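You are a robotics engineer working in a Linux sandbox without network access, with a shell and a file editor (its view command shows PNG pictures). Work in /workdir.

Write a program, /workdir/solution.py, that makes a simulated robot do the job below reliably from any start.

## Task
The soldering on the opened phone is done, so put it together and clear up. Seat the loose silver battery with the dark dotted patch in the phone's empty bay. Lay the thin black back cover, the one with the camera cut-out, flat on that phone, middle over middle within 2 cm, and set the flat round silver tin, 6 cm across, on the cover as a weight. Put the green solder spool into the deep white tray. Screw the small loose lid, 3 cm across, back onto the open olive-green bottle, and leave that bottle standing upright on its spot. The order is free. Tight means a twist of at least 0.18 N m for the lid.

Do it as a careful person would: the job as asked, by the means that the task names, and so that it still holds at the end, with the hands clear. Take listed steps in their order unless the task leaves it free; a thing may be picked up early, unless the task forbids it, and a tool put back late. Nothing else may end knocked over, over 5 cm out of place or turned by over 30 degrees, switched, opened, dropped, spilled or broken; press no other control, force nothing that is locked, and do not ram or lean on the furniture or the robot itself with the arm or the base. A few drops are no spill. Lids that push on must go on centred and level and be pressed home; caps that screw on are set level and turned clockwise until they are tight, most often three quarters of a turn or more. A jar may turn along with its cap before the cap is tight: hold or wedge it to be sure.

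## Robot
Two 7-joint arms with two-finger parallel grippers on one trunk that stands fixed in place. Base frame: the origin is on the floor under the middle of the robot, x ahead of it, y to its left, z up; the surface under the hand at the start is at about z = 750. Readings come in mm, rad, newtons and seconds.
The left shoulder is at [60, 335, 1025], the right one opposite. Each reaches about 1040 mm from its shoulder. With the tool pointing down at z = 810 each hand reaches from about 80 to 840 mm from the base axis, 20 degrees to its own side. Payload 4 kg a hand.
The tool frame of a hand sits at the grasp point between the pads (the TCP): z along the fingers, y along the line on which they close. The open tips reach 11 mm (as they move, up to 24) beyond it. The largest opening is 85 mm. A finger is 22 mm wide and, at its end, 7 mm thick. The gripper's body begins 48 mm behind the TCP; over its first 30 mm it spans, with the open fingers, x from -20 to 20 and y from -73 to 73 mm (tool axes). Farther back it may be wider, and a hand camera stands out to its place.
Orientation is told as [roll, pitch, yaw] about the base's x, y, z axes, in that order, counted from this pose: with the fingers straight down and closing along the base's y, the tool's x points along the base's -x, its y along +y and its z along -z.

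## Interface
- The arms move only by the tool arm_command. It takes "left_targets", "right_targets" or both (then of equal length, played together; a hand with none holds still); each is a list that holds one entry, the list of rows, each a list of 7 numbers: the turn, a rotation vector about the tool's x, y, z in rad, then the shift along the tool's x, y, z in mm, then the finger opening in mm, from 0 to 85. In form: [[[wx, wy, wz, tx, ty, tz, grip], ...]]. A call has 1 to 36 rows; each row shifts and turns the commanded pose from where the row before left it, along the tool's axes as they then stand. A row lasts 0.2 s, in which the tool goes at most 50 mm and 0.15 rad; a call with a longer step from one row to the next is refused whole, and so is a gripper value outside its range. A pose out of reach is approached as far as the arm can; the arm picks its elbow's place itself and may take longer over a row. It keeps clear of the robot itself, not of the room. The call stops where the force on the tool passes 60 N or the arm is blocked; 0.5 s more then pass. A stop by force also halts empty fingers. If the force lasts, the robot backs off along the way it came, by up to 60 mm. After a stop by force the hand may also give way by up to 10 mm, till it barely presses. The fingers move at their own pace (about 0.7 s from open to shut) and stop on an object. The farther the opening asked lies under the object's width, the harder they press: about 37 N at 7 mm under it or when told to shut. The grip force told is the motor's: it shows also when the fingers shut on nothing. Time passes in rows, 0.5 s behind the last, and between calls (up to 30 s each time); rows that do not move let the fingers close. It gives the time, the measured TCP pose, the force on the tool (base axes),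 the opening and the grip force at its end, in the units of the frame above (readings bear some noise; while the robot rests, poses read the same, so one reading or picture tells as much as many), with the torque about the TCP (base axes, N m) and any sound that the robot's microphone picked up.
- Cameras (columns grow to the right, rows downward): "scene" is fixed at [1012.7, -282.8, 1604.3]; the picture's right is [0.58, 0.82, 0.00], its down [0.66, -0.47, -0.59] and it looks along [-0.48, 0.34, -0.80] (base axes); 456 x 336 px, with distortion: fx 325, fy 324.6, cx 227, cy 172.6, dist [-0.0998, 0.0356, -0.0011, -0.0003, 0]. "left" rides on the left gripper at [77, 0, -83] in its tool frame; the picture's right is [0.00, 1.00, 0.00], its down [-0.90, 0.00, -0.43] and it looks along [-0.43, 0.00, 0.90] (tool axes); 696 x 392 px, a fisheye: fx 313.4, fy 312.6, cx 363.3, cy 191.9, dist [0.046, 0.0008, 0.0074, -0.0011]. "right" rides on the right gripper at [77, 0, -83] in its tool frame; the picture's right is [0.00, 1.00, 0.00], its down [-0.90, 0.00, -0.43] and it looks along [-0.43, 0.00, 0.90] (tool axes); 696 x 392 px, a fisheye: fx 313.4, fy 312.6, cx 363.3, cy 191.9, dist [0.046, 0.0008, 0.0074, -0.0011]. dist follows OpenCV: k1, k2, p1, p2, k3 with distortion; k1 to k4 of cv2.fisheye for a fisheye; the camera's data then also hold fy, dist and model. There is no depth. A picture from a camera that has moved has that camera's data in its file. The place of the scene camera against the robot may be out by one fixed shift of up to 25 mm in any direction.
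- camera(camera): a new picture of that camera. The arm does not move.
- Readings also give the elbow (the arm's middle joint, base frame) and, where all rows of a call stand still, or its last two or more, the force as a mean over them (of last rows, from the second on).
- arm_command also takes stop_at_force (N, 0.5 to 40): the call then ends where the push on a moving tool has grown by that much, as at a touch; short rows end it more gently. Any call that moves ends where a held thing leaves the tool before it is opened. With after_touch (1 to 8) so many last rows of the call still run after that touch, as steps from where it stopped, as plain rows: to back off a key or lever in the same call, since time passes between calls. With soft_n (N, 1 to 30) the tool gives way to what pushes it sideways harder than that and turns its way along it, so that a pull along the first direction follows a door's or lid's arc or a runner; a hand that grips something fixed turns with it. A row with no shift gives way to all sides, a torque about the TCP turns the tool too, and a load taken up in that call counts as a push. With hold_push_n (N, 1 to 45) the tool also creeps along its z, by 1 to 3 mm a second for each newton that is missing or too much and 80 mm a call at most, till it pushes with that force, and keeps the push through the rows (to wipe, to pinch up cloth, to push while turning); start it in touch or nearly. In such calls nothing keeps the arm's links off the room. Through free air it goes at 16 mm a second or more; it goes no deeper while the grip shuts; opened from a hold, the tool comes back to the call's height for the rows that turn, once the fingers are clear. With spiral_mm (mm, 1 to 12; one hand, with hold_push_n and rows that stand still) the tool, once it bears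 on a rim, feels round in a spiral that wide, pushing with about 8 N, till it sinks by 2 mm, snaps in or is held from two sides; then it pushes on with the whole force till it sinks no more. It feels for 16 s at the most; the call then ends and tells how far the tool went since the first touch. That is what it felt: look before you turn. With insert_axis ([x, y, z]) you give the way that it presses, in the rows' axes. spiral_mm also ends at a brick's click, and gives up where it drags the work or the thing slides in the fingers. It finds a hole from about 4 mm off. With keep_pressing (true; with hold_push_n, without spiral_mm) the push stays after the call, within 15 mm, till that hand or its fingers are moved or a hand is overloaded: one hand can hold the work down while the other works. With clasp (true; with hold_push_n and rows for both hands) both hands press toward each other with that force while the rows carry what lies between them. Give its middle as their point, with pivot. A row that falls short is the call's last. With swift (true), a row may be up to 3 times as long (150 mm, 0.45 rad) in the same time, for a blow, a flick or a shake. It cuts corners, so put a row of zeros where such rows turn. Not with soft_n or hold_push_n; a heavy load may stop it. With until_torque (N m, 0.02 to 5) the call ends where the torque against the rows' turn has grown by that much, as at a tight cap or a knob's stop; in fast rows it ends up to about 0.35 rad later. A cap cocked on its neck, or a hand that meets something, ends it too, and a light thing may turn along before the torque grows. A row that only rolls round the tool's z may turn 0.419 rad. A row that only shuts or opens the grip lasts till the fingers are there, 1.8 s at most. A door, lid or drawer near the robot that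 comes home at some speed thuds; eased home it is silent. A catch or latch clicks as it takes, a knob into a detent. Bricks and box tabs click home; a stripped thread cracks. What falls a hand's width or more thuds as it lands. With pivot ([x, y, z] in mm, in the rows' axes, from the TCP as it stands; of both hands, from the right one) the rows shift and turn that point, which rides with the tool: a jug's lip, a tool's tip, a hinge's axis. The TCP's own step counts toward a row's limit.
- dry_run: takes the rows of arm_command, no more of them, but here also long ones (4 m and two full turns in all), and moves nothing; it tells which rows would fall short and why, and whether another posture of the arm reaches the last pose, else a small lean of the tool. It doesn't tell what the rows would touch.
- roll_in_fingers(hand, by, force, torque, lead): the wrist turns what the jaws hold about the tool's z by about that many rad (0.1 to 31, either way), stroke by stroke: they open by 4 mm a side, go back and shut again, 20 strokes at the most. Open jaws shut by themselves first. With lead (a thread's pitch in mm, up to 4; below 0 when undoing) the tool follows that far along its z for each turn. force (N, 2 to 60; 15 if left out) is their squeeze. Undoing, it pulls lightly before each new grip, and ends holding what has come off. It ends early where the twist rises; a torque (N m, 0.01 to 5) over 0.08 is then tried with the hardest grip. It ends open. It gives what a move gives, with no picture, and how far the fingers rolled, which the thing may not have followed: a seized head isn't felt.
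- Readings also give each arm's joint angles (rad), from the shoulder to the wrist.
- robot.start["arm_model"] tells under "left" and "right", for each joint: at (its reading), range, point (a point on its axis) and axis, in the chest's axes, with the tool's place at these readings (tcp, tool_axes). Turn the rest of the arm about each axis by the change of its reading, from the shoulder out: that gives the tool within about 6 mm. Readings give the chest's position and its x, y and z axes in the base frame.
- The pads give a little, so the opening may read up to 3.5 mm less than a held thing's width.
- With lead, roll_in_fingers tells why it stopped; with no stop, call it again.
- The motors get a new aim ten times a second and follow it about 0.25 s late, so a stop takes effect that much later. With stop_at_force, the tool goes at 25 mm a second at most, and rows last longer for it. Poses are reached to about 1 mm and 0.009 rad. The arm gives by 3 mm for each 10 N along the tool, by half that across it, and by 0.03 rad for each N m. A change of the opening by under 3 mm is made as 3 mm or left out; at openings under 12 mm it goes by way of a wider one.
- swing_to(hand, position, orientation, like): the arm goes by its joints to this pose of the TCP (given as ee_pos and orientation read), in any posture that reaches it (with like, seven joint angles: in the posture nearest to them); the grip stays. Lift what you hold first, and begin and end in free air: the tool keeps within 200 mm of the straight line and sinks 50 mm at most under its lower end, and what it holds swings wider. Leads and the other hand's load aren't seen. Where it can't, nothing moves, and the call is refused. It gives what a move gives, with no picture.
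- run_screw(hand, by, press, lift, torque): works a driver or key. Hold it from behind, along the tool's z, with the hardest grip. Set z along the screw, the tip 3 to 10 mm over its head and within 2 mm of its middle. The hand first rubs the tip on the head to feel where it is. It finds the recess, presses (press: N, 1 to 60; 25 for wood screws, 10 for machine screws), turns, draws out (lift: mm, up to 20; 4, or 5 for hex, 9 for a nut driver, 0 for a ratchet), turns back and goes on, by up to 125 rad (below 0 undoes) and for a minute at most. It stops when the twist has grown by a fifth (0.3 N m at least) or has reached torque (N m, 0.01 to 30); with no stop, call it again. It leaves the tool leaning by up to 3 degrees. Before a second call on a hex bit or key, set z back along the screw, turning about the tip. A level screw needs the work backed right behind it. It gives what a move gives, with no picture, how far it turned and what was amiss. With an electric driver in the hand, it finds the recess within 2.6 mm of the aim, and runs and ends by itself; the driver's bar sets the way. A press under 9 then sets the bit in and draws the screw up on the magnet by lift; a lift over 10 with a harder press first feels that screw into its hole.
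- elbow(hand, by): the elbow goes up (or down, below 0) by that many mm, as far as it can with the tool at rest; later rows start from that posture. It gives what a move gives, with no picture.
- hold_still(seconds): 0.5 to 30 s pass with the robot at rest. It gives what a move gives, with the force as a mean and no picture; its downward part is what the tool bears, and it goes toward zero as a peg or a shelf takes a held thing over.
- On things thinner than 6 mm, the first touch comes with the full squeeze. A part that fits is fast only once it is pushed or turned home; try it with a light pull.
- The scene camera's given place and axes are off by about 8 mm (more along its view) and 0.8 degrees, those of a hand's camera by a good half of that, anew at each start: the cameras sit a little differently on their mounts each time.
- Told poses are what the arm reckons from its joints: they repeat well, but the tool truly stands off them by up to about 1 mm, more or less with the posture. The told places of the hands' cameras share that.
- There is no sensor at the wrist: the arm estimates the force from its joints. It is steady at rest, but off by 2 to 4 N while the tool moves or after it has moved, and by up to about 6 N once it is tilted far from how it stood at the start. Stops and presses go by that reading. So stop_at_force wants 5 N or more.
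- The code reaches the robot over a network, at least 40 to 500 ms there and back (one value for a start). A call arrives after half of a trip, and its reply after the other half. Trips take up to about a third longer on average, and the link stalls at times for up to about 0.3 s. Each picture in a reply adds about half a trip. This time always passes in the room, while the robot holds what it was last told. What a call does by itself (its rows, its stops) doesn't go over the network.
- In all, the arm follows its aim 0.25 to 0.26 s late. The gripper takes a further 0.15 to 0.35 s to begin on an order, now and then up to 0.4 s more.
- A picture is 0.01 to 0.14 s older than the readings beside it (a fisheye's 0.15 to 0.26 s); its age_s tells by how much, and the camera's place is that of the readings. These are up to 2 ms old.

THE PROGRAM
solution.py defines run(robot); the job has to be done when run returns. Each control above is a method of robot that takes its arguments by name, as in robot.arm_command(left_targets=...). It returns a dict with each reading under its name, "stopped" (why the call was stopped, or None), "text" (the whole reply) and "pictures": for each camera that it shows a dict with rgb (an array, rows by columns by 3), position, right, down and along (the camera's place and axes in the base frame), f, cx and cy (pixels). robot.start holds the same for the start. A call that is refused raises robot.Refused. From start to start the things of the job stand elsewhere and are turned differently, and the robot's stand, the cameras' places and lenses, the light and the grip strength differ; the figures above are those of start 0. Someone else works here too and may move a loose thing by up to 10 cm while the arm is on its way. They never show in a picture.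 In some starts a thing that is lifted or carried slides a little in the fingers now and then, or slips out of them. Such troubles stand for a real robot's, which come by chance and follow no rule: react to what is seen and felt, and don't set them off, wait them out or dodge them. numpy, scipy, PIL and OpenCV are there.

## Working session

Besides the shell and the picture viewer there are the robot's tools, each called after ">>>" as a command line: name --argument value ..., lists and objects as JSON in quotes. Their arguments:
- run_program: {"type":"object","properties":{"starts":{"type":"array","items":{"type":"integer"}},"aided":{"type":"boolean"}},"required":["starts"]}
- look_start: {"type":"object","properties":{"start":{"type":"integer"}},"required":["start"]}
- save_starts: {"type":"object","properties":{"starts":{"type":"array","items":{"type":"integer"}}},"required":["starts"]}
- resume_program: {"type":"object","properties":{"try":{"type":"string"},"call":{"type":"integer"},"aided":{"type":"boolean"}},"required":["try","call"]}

Start 0 reads:
t: 0.0
left_ee_pos: [417.6, 192.2, 1078.5]
left_orientation: [0.0, 0.0, 0.0]
left_wrist_force: [0.0, 0.0, 0.0]
left_torque: [0.0, 0.0, 0.0]
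left_finger_gap: 85.2
left_gripper_force: 0.1
left_joint angles: [-0.059, 0.213, -0.532, 1.545, 0.11, 1.414, 2.662]
left_elbow: [145.1, 341.0, 1437.1]
right_ee_pos: [448.9, -99.1, 1069.8]
right_orientation: [-0.002, -0.001, 0.0]
right_wrist_force: [0.0, 0.0, 0.0]
right_torque: [0.0, 0.0, 0.0]
right_finger_gap: 85.2
right_gripper_force: 0.0
right_joint angles: [0.312, 0.363, -0.332, 1.354, 0.119, 1.442, 2.503]
right_elbow: [202.1, -290.1, 1419.0]
chest position: [0.1, -0.1, 1024.8]
chest axes: [[1.0, -0.0002, 0.0], [0.0002, 1.0, 0.0], [0.0, 0.0, 1.0]]
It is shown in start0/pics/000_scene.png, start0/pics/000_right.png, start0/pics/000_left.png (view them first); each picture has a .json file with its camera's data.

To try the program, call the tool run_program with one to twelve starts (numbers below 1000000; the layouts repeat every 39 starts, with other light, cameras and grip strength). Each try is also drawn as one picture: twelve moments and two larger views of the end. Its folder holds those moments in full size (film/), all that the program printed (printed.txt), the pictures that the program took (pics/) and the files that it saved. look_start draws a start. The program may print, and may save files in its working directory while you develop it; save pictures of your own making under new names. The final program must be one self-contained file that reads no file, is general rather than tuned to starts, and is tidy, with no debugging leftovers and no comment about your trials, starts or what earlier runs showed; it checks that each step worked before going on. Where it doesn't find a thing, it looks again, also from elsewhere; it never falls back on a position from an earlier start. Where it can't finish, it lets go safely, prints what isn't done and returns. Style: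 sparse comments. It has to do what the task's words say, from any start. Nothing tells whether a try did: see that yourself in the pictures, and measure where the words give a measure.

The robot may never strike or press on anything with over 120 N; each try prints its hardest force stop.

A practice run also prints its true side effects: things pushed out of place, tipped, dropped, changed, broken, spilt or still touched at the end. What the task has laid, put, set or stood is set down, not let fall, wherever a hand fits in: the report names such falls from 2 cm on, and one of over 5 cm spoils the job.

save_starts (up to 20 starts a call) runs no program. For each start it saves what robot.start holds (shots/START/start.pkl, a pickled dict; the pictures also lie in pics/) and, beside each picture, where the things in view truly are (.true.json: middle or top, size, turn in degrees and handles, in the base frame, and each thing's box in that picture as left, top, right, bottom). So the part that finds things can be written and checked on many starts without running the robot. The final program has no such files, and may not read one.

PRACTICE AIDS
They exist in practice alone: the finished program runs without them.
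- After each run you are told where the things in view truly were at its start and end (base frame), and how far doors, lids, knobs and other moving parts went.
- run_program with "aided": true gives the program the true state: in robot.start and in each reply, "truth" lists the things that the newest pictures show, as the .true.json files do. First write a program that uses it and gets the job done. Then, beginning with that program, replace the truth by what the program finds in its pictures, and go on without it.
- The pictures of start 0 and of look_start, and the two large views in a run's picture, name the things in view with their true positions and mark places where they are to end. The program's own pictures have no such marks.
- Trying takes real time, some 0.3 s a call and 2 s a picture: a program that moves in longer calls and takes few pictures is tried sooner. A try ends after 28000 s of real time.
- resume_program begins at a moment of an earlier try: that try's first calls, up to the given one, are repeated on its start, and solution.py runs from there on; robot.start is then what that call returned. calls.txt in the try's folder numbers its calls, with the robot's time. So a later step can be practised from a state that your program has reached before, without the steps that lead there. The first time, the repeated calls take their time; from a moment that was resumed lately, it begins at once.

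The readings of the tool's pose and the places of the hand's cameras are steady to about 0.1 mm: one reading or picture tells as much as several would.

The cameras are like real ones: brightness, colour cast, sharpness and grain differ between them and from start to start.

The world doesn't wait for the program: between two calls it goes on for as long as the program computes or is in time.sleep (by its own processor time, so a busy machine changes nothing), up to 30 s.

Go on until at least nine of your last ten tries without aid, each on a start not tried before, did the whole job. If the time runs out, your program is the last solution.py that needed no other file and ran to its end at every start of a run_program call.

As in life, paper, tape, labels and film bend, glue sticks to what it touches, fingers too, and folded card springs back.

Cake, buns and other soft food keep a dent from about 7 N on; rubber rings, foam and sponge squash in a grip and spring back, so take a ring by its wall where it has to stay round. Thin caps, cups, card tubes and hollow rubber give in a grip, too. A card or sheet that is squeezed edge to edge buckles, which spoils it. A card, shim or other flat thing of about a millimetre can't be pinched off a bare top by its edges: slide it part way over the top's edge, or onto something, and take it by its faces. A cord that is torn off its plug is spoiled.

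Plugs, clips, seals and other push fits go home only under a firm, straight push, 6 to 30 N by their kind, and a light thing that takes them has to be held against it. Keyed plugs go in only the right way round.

```bash
cd /workdir; ls -laR . | head -50; cat start0/pics/*.json; nproc; free -g; python3 -c "import cv2, numpy, scipy; print(cv2.__version__, numpy.__version__, scipy.__version__)"; pip list 2>/dev/null
```

```text
.:
total 16
drwxr-xr-x  4 agent agent 4096 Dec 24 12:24 .
drwxr-xr-x 22 root  root  4096 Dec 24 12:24 ..
drwxr-xr-x  2 agent agent 4096 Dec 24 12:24 pics
drwxr-xr-x  3 agent agent 4096 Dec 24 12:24 start0

./pics:
total 8
drwxr-xr-x 2 agent agent 4096 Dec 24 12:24 .
drwxr-xr-x 4 agent agent 4096 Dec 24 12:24 ..

./start0:
total 12
drwxr-xr-x 3 agent agent 4096 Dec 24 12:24 .
drwxr-xr-x 4 agent agent 4096 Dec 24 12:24 ..
drwxr-xr-x 2 agent agent 4096 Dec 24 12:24 pics

./start0/pics:
total 1132
drwxr-xr-x 2 agent agent   4096 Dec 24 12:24 .
drwxr-xr-x 3 agent agent   4096 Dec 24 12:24 ..
-rw-r--r-- 1 agent agent    269 Jan  1  1970 000_left.json
-rw-r--r-- 1 agent agent 441641 Jan  1  1970 000_left.png
-rw-r--r-- 1 agent agent    268 Jan  1  1970 000_right.json
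-rw-r--r-- 1 agent agent 437411 Jan  1  1970 000_right.png
-rw-r--r-- 1 agent agent    277 Jan  1  1970 000_scene.json
-rw-r--r-- 1 agent agent 257864 Jan  1  1970 000_scene.png
{"position": [341.7, 192.1, 1161.4], "right": [-0.0001, 1.0, 0.0016], "down": [0.9029, -0.0006, 0.4299], "along": [0.4299, 0.0014, -0.9029], "f": 313.4, "cx": 363.3, "cy": 191.9, "fy": 312.6, "dist": [0.046, 0.0008, 0.0074, -0.0011], "model": "fisheye", "age_s": 0.177}{"position": [371.6, -99.8, 1152.4], "right": [-0.0009, 1.0, -0.0005], "down": [0.9022, 0.001, 0.4311], "along": [0.4311, -0.0001, -0.9022], "f": 313.4, "cx": 363.3, "cy": 191.9, "fy": 312.6, "dist": [0.046, 0.0008, 0.0074, -0.0011], "model": "fisheye", "age_s": 0.17}{"position": [1012.7, -282.8, 1604.3], "right": [0.5791, 0.8153, 0.0], "down": [0.6557, -0.4658, -0.5942], "along": [-0.4844, 0.3441, -0.8043], "f": 325.0, "cx": 227.0, "cy": 172.6, "fy": 324.6, "dist": [-0.0998, 0.0356, -0.0011, -0.0003, 0], "model": "radial", "age_s": 0.098}2
               total        used        free      shared  buff/cache   available
Mem:               3           0           3           0           0           3
Swap:              0           0           0
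4.12.0 2.3.5 1.16.1
```

View /workdir/start0/pics/000_scene.png

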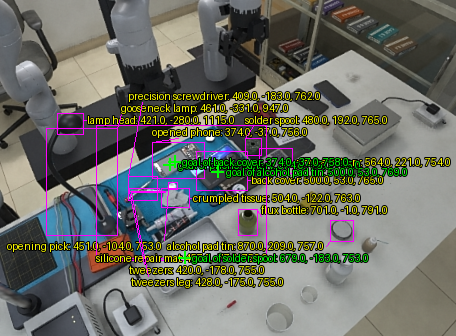

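View /workdir/start0/pics/000_right.png

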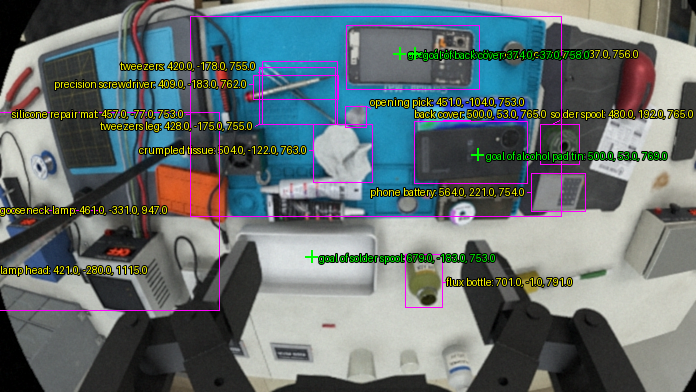

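View /workdir/start0/pics/000_left.png

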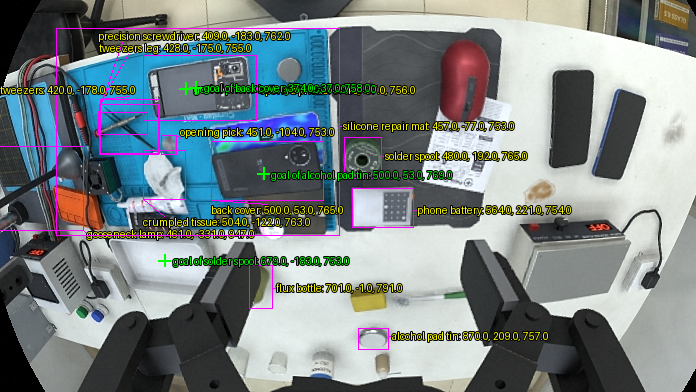

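>>> save_starts --starts '[0,1,2,3,4,5,6,7,8,9,10,11,12,13,14,15,16,17,18,19]'

```text
shots/0: start.pkl, pics/000_scene.true.json, pics/000_right.true.json, pics/000_left.true.json
shots/1: start.pkl, pics/000_scene.true.json, pics/000_right.true.json, pics/000_left.true.json
shots/2: start.pkl, pics/000_scene.true.json, pics/000_right.true.json, pics/000_left.true.json
shots/3: start.pkl, pics/000_scene.true.json, pics/000_right.true.json, pics/000_left.true.json
shots/4: start.pkl, pics/000_scene.true.json, pics/000_right.true.json, pics/000_left.true.json
shots/5: start.pkl, pics/000_scene.true.json, pics/000_right.true.json, pics/000_left.true.json
shots/6: start.pkl, pics/000_scene.true.json, pics/000_right.true.json, pics/000_left.true.json
shots/7: start.pkl, pics/000_scene.true.json, pics/000_right.true.json, pics/000_left.true.json
shots/8: start.pkl, pics/000_scene.true.json, pics/000_right.true.json, pics/000_left.true.json
shots/9: start.pkl, pics/000_scene.true.json, pics/000_right.true.json, pics/000_left.true.json
shots/10: start.pkl, pics/000_scene.true.json, pics/000_right.true.json, pics/000_left.true.json
shots/11: start.pkl, pics/000_scene.true.json, pics/000_right.true.json, pics/000_left.true.json
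shots/12: start.pkl, pics/000_scene.true.json, pics/000_right.true.json, pics/000_left.true.json
shots/13: start.pkl, pics/000_scene.true.json, pics/000_right.true.json, pics/000_left.true.json
shots/14: start.pkl, pics/000_scene.true.json, pics/000_right.true.json, pics/000_left.true.json
shots/15: start.pkl, pics/000_scene.true.json, pics/000_right.true.json, pics/000_left.true.json
shots/16: start.pkl, pics/000_scene.true.json, pics/000_right.true.json, pics/000_left.true.json
shots/17: start.pkl, pics/000_scene.true.json, pics/000_right.true.json, pics/000_left.true.json
shots/18: start.pkl, pics/000_scene.true.json, pics/000_right.true.json, pics/000_left.true.json
shots/19: start.pkl, pics/000_scene.true.json, pics/000_right.true.json, pics/000_left.true.json
```

```bash
cd /workdir; ls -R shots/0; cat shots/0/pics/000_scene.true.json; echo; cat shots/0/pics/000_left.true.json; echo; python3 -c "
import pickle
d=pickle.load(open('shots/0/start.pkl','rb'))
for k,v in d.items():
    if k=='pictures':
        for c,p in v.items(): print(c,{a:(b.shape if hasattr(b,'shape') and b.ndim>1 else b) for a,b in p.items()})
    else: print(k,repr(v))
"
```

```text
shots/0:
pics
start.pkl

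shots/0/pics:
000_left.json
000_left.png
000_left.true.json
000_right.json
000_right.png
000_right.true.json
000_scene.json
000_scene.png
000_scene.true.json
{"time_s": 0.0, "things": [{"name": "phone battery", "centre": [564.0, 221.0, 754.0], "size": [89.0, 65.0, 4.0], "yaw": -90.0, "tilt": 0, "foot_top_z": [752.0, 756.0], "box": [259, 148, 292, 173]}, {"name": "phone battery bay", "top": [374.0, -55.0, 755.0], "size": [90.0, 67.0], "yaw": -90.0}, {"name": "back cover", "centre": [500.0, 53.0, 765.0], "size": [161.0, 74.0, 4.0], "yaw": -85.0, "tilt": 0, "foot_top_z": [763.0, 767.0], "box": [196, 151, 247, 190]}, {"name": "opened phone", "centre": [374.0, -37.0, 756.0], "size": [161.0, 74.0, 7.0], "yaw": -90.0, "tilt": 0, "foot_top_z": [752.0, 760.0], "box": [152, 142, 204, 178]}, {"name": "alcohol pad tin", "centre": [870.0, 209.0, 757.0], "size": [60.0, 60.0, 15.0], "yaw": -20.0, "tilt": 0, "foot_top_z": [750.0, 765.0], "box": [330, 220, 353, 241]}, {"name": "solder spool", "centre": [480.0, 192.0, 765.0], "size": [50.0, 50.0, 26.0], "yaw": -114.0, "tilt": 0, "foot_top_z": [752.0, 778.0], "box": [245, 138, 261, 155]}, {"name": "white tray", "top": [679.0, -183.0, 753.0], "size": [200.0, 112.0], "yaw": -90.0}, {"name": "flux bottle", "centre": [701.0, -1.0, 791.0], "size": [52.0, 52.0, 83.0], "yaw": -90.0, "tilt": 0, "foot_top_z": [750.0, 833.0], "box": [238, 209, 257, 235]}, {"name": "lamp head", "centre": [421.0, -280.0, 1115.0], "moves": "turns", "axis": [1.0, 0.0, 0.0], "pivot": [433.0, -306.0, 1118.0], "now": -0.0, "shut_open": [0.0, 50.0], "box": [57, 113, 83, 134]}, {"name": "crumpled tissue", "centre": [504.0, -122.0, 763.0], "corners": [[536.0, -118.0, 767.0], [521.0, -89.0, 765.0], [464.0, -130.0, 759.0], [497.0, -161.0, 760.0]], "top_z": 776.0, "box": [161, 188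, 189, 207]}, {"name": "opening pick", "centre": [451.0, -104.0, 753.0], "size": [25.0, 30.0, 1.0], "yaw": -123.0, "tilt": 0, "foot_top_z": [752.0, 753.0], "box": [168, 182, 177, 189]}, {"name": "gooseneck lamp", "centre": [461.0, -331.0, 947.0], "size": [68.0, 74.0, 362.0], "yaw": -90.0, "tilt": 0, "foot_top_z": [766.0, 1129.0], "box": [46, 128, 117, 235]}, {"name": "silicone repair mat", "centre": [457.0, -77.0, 753.0], "size": [454.0, 298.0, 6.0], "yaw": -90.0, "tilt": 0, "foot_top_z": [750.0, 756.0], "box": [96, 125, 266, 260]}, {"name": "tweezers", "centre": [420.0, -178.0, 755.0], "size": [118.0, 5.0, 6.0], "yaw": -130.0, "tilt": 0, "foot_top_z": [752.0, 758.0], "box": [129, 188, 159, 191]}, {"name": "tweezers leg", "centre": [428.0, -175.0, 755.0], "moves": "turns", "axis": [0.0, 0.01, -1.0], "pivot": [454.0, -140.0, 756.0], "now": -0.0, "shut_open": [0.0, 4.0], "box": [131, 191, 165, 192]}, {"name": "precision screwdriver", "centre": [409.0, -183.0, 762.0], "size": [8.0, 8.0, 114.0], "yaw": 15.0, "tilt": 91, "foot_top_z": [755.0, 768.0], "box": [128, 176, 157, 200]}]}
{"time_s": 0.0, "things": [{"name": "phone battery", "centre": [564.0, 221.0, 754.0], "size": [89.0, 65.0, 4.0], "yaw": -90.0, "tilt": 0, "foot_top_z": [752.0, 756.0], "box": [352, 188, 413, 227]}, {"name": "phone battery bay", "top": [374.0, -55.0, 755.0], "size": [90.0, 67.0], "yaw": -90.0}, {"name": "back cover", "centre": [500.0, 53.0, 765.0], "size": [161.0, 74.0, 4.0], "yaw": -85.0, "tilt": 0, "foot_top_z": [763.0, 767.0], "box": [211, 141, 323, 200]}, {"name": "opened phone", "centre": [374.0, -37.0, 756.0], "size": [161.0, 74.0, 7.0], "yaw": -90.0, "tilt": 0, "foot_top_z": [752.0, 760.0], "box": [143, 55, 256, 120]}, {"name": "alcohol pad tin", "centre": [870.0, 209.0, 757.0], "size": [60.0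, 60.0, 15.0], "yaw": -20.0, "tilt": 0, "foot_top_z": [750.0, 765.0], "box": [358, 328, 388, 349]}, {"name": "solder spool", "centre": [480.0, 192.0, 765.0], "size": [50.0, 50.0, 26.0], "yaw": -114.0, "tilt": 0, "foot_top_z": [752.0, 778.0], "box": [344, 137, 381, 178]}, {"name": "white tray", "top": [679.0, -183.0, 753.0], "size": [200.0, 112.0], "yaw": -90.0}, {"name": "flux bottle", "centre": [701.0, -1.0, 791.0], "size": [52.0, 52.0, 83.0], "yaw": -90.0, "tilt": 0, "foot_top_z": [750.0, 833.0], "box": [249, 265, 272, 308]}, {"name": "lamp head", "centre": [421.0, -280.0, 1115.0], "moves": "turns", "axis": [1.0, 0.0, 0.0], "pivot": [433.0, -306.0, 1118.0], "now": -0.0, "shut_open": [0.0, 50.0]}, {"name": "crumpled tissue", "centre": [504.0, -122.0, 763.0], "corners": [[536.0, -118.0, 767.0], [521.0, -89.0, 765.0], [464.0, -130.0, 759.0], [497.0, -161.0, 760.0]], "top_z": 776.0, "box": [143, 150, 185, 199]}, {"name": "opening pick", "centre": [451.0, -104.0, 753.0], "size": [25.0, 30.0, 1.0], "yaw": -123.0, "tilt": 0, "foot_top_z": [752.0, 753.0], "box": [161, 135, 176, 154]}, {"name": "gooseneck lamp", "centre": [461.0, -331.0, 947.0], "size": [68.0, 74.0, 362.0], "yaw": -90.0, "tilt": 0, "foot_top_z": [766.0, 1129.0], "box": [-18, 146, 83, 230]}, {"name": "silicone repair mat", "centre": [457.0, -77.0, 753.0], "size": [454.0, 298.0, 6.0], "yaw": -90.0, "tilt": 0, "foot_top_z": [750.0, 756.0], "box": [56, 28, 339, 235]}, {"name": "tweezers", "centre": [420.0, -178.0, 755.0], "size": [118.0, 5.0, 6.0], "yaw": -130.0, "tilt": 0, "foot_top_z": [752.0, 758.0], "box": [100, 99, 159, 153]}, {"name": "tweezers leg", "centre": [428.0, -175.0, 755.0], "moves": "turns", "axis": [0.0, 0.01, -1.0], "pivot": [454.0, -140.0, 756.0], "now": -0.0, "shut_open": [0.0, 4.0], "box": [99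, 104, 158, 154]}, {"name": "precision screwdriver", "centre": [409.0, -183.0, 762.0], "size": [8.0, 8.0, 114.0], "yaw": 15.0, "tilt": 91, "foot_top_z": [755.0, 768.0], "box": [98, 112, 147, 134]}]}
stopped None
text 't: 0.0\nleft_ee_pos: [417.6, 192.2, 1078.5]\nleft_orientation: [0.0, 0.0, 0.0]\nleft_wrist_force: [0.0, 0.0, 0.0]\nleft_torque: [0.0, 0.0, 0.0]\nleft_finger_gap: 85.2\nleft_gripper_force: 0.1\nleft_joint angles: [-0.059, 0.213, -0.532, 1.545, 0.11, 1.414, 2.662]\nleft_elbow: [145.1, 341.0, 1437.1]\nright_ee_pos: [448.9, -99.1, 1069.8]\nright_orientation: [-0.002, -0.001, 0.0]\nright_wrist_force: [0.0, 0.0, 0.0]\nright_torque: [0.0, 0.0, 0.0]\nright_finger_gap: 85.2\nright_gripper_force: 0.0\nright_joint angles: [0.312, 0.363, -0.332, 1.354, 0.119, 1.442, 2.503]\nright_elbow: [202.1, -290.1, 1419.0]\nchest position: [0.1, -0.1, 1024.8]\nchest axes: [[1.0, -0.0002, 0.0], [0.0002, 1.0, 0.0], [0.0, 0.0, 1.0]]'
t 0.0
left_ee_pos [417.6, 192.2, 1078.5]
left_orientation [0.0, 0.0, 0.0]
left_wrist_force [0.0, 0.0, 0.0]
left_torque [0.0, 0.0, 0.0]
left_finger_gap 85.2
left_gripper_force 0.1
left_joint angles [-0.059, 0.213, -0.532, 1.545, 0.11, 1.414, 2.662]
left_elbow [145.1, 341.0, 1437.1]
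right_ee_pos [448.9, -99.1, 1069.8]
right_orientation [-0.002, -0.001, 0.0]
right_wrist_force [0.0, 0.0, 0.0]
right_torque [0.0, 0.0, 0.0]
right_finger_gap 85.2
right_gripper_force 0.0
right_joint angles [0.312, 0.363, -0.332, 1.354, 0.119, 1.442, 2.503]
right_elbow [202.1, -290.1, 1419.0]
chest position [0.1, -0.1, 1024.8]
chest axes [[1.0, -0.0002, 0.0], [0.0002, 1.0, 0.0], [0.0, 0.0, 1.0]]
scene {'position': array([1012.7, -282.8, 1604.3]), 'right': array([0.5791, 0.8153, 0.    ]), 'down': array([ 0.6557, -0.4658, -0.5942]), 'along': array([-0.4844,  0.3441, -0.8043]), 'f': 325.0, 'cx': 227.0, 'cy': 172.6, 'fy': 324.6, 'dist': array([-0.0998,  0.0356, -0.0011, -0.0003,  0.    ]), 'model': 'radial', 'age_s': 0.098, 'rgb': (336, 456, 3)}
right {'position': array([ 371.6,  -99.8, 1152.4]), 'right': array([-9.e-04,  1.e+00, -5.e-04]), 'down': array([0.9022, 0.001 , 0.4311]), 'along': array([ 4.311e-01, -1.000e-04, -9.022e-01]), 'f': 313.4, 'cx': 363.3, 'cy': 191.9, 'fy': 312.6, 'dist': array([ 0.046 ,  0.0008,  0.0074, -0.0011]), 'model': 'fisheye', 'age_s': 0.17, 'rgb': (392, 696, 3)}
left {'position': array([ 341.7,  192.1, 1161.4]), 'right': array([-1.0e-04,  1.0e+00,  1.6e-03]), 'down': array([ 9.029e-01, -6.000e-04,  4.299e-01]), 'along': array([ 0.4299,  0.0014, -0.9029]), 'f': 313.4, 'cx': 363.3, 'cy': 191.9, 'fy': 312.6, 'dist': array([ 0.046 ,  0.0008,  0.0074, -0.0011]), 'model': 'fisheye', 'age_s': 0.177, 'rgb': (392, 696, 3)}
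arm_model {'left': {'at': [-0.05969, 0.2131, -0.53233, 1.54531, 0.10908, 1.41302, 2.66215], 'range': [[-3.05433, 3.05433], [-2.19911, 2.19911], [-3.05433, 3.05433], [0.03491, 2.53073], [-3.05433, 3.05433], [-2.04204, 2.04204], [-3.05433, 3.05433]], 'point': [[60.0, 330.0, -128.4], [59.7, 335.4, 0.0], [103.7, 344.4, 205.6], [145.3, 341.4, 411.9], [325.1, 240.7, 379.8], [417.8, 192.3, 363.2], [417.7, 192.1, 195.7]], 'axis': [[0.0, 0.0, -1.0], [-0.0597, 0.9982, 0.0], [0.2111, 0.0126, 0.9774], [0.4437, 0.8897, -0.1073], [0.8761, -0.4558, -0.1573], [0.4616, 0.8871, 0.0002], [-0.0001, 0.0003, -1.0]], 'slides': [False, False, False, False, False, False, False], 'tcp': [417.7, 192.2, 53.7], 'tool_axes': [[-1.0, 0.0003, 0.0001], [0.0003, 1.0, 0.0003], [-0.0001, 0.0003, -1.0]]}, 'right': {'at': [0.31224, 0.36373, -0.33231, 1.35472, 0.11938, 1.44217, 2.5028], 'range': [[-3.05433, 3.05433], [-2.19911, 2.19911], [-3.05433, 3.05433], [0.03491, 2.53073], [-3.05433, 3.05433], [-2.04204, 2.04204], [-3.05433, 3.05433]], 'point': [[60.0, -330.0, -128.4], [61.7, -335.1, 0.0], [134.8, -318.2, 196.6], [202.4, -290.1, 394.0], [364.6, -161.6, 368.0], [448.8, -98.8, 354.4], [448.9, -98.9, 187.0]], 'axis': [[0.0, 0.0, 1.0], [-0.3072, 0.9516, 0.0], [-0.3386, -0.1093, -0.9346], [-0.5805, 0.8059, 0.1161], [-0.7959, -0.5917, 0.1282], [-0.5969, 0.8023, -0.002], [-0.0013, 0.0016, 1.0]], 'slides': [False, False, False, False, False, False, False], 'tcp': [449.1, -99.1, 44.9], 'tool_axes': [[-1.0, -0.0008, -0.0013], [-0.0008, 1.0, -0.0016], [0.0013, -0.0016, -1.0]]}}
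```

>>> save_starts --starts '[20,21,22,23,24,25,26,27,28,29,30,31,32,33,34,35,36,37,38]'

```text
shots/20: start.pkl, pics/000_scene.true.json, pics/000_right.true.json, pics/000_left.true.json
shots/21: start.pkl, pics/000_scene.true.json, pics/000_right.true.json, pics/000_left.true.json
shots/22: start.pkl, pics/000_scene.true.json, pics/000_right.true.json, pics/000_left.true.json
shots/23: start.pkl, pics/000_scene.true.json, pics/000_right.true.json, pics/000_left.true.json
shots/24: start.pkl, pics/000_scene.true.json, pics/000_right.true.json, pics/000_left.true.json
shots/25: start.pkl, pics/000_scene.true.json, pics/000_right.true.json, pics/000_left.true.json
shots/26: start.pkl, pics/000_scene.true.json, pics/000_right.true.json, pics/000_left.true.json
shots/27: start.pkl, pics/000_scene.true.json, pics/000_right.true.json, pics/000_left.true.json
shots/28: start.pkl, pics/000_scene.true.json, pics/000_right.true.json, pics/000_left.true.json
shots/29: start.pkl, pics/000_scene.true.json, pics/000_right.true.json, pics/000_left.true.json
shots/30: start.pkl, pics/000_scene.true.json, pics/000_right.true.json, pics/000_left.true.json
shots/31: start.pkl, pics/000_scene.true.json, pics/000_right.true.json, pics/000_left.true.json
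shots/32: start.pkl, pics/000_scene.true.json, pics/000_right.true.json, pics/000_left.true.json
shots/33: start.pkl, pics/000_scene.true.json, pics/000_right.true.json, pics/000_left.true.json
shots/34: start.pkl, pics/000_scene.true.json, pics/000_right.true.json, pics/000_left.true.json
shots/35: start.pkl, pics/000_scene.true.json, pics/000_right.true.json, pics/000_left.true.json
shots/36: start.pkl, pics/000_scene.true.json, pics/000_right.true.json, pics/000_left.true.json
shots/37: start.pkl, pics/000_scene.true.json, pics/000_right.true.json, pics/000_left.true.json
shots/38: start.pkl, pics/000_scene.true.json, pics/000_right.true.json, pics/000_left.true.json
```

```bash
cd /workdir; mkdir -p v; python3 -c "
import pickle,cv2,numpy as np
d=pickle.load(open('shots/0/start.pkl','rb'))
for c,p in d['pictures'].items():
    im=cv2.resize(p['rgb'][:,:,::-1],None,fx=2.5 if c!='scene' else 3,fy=2.5 if c!='scene' else 3,interpolation=cv2.INTER_CUBIC)
    cv2.imwrite('v/s0_%s.png'%c,im)
"
```

```text
(no output)
```

View /workdir/v/s0_scene.png

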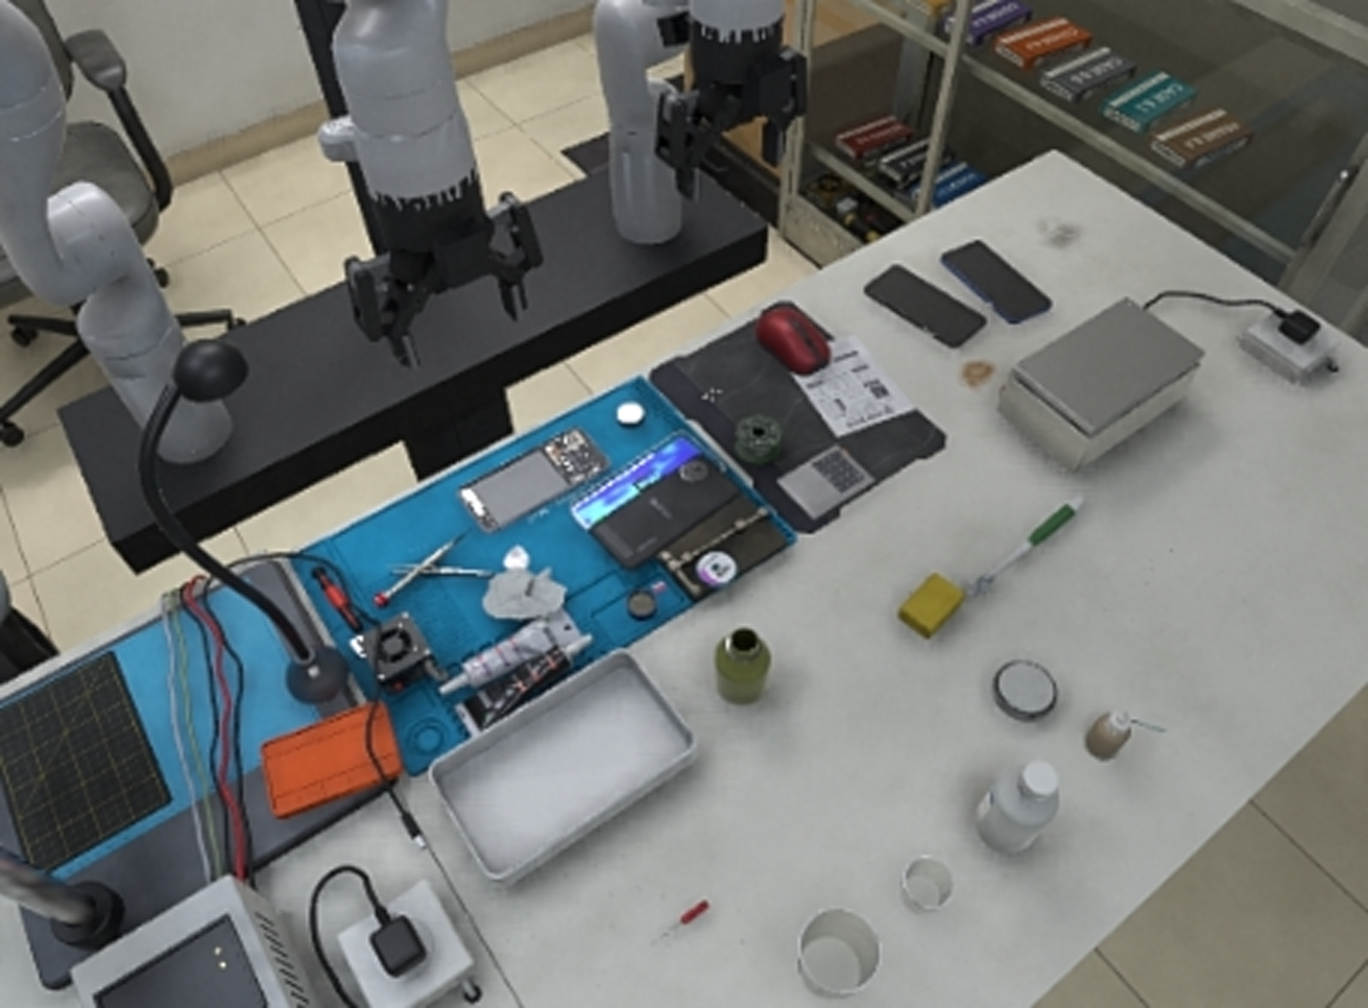

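View /workdir/v/s0_left.png

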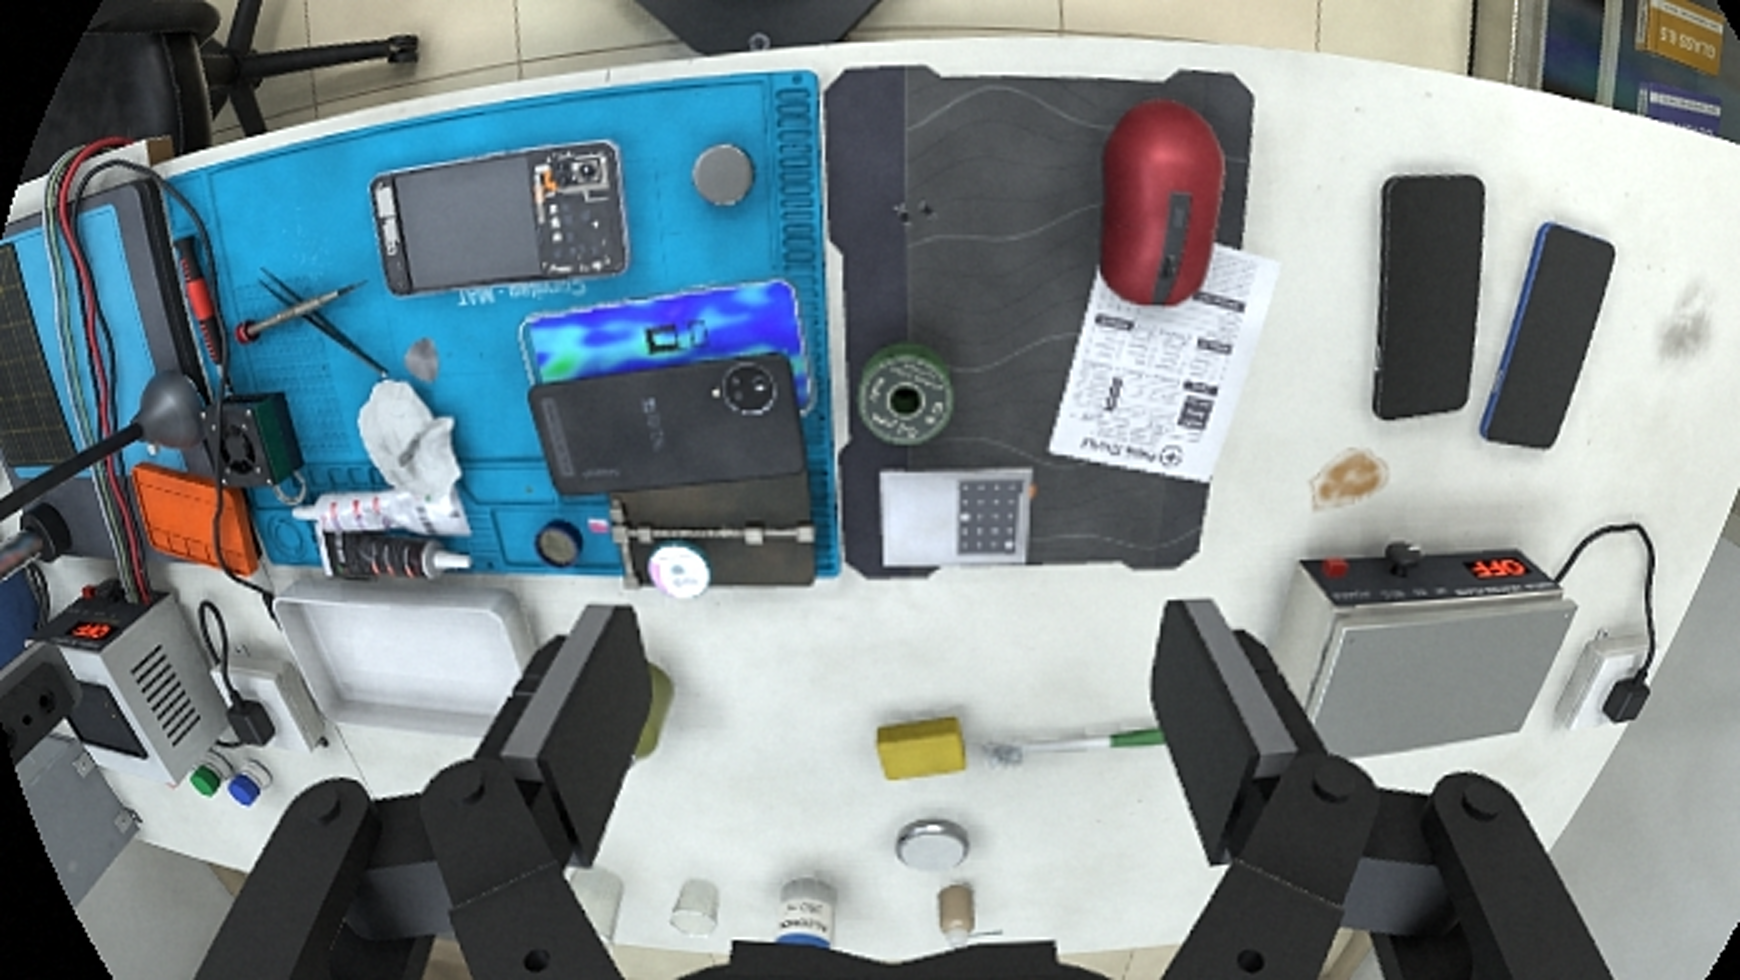

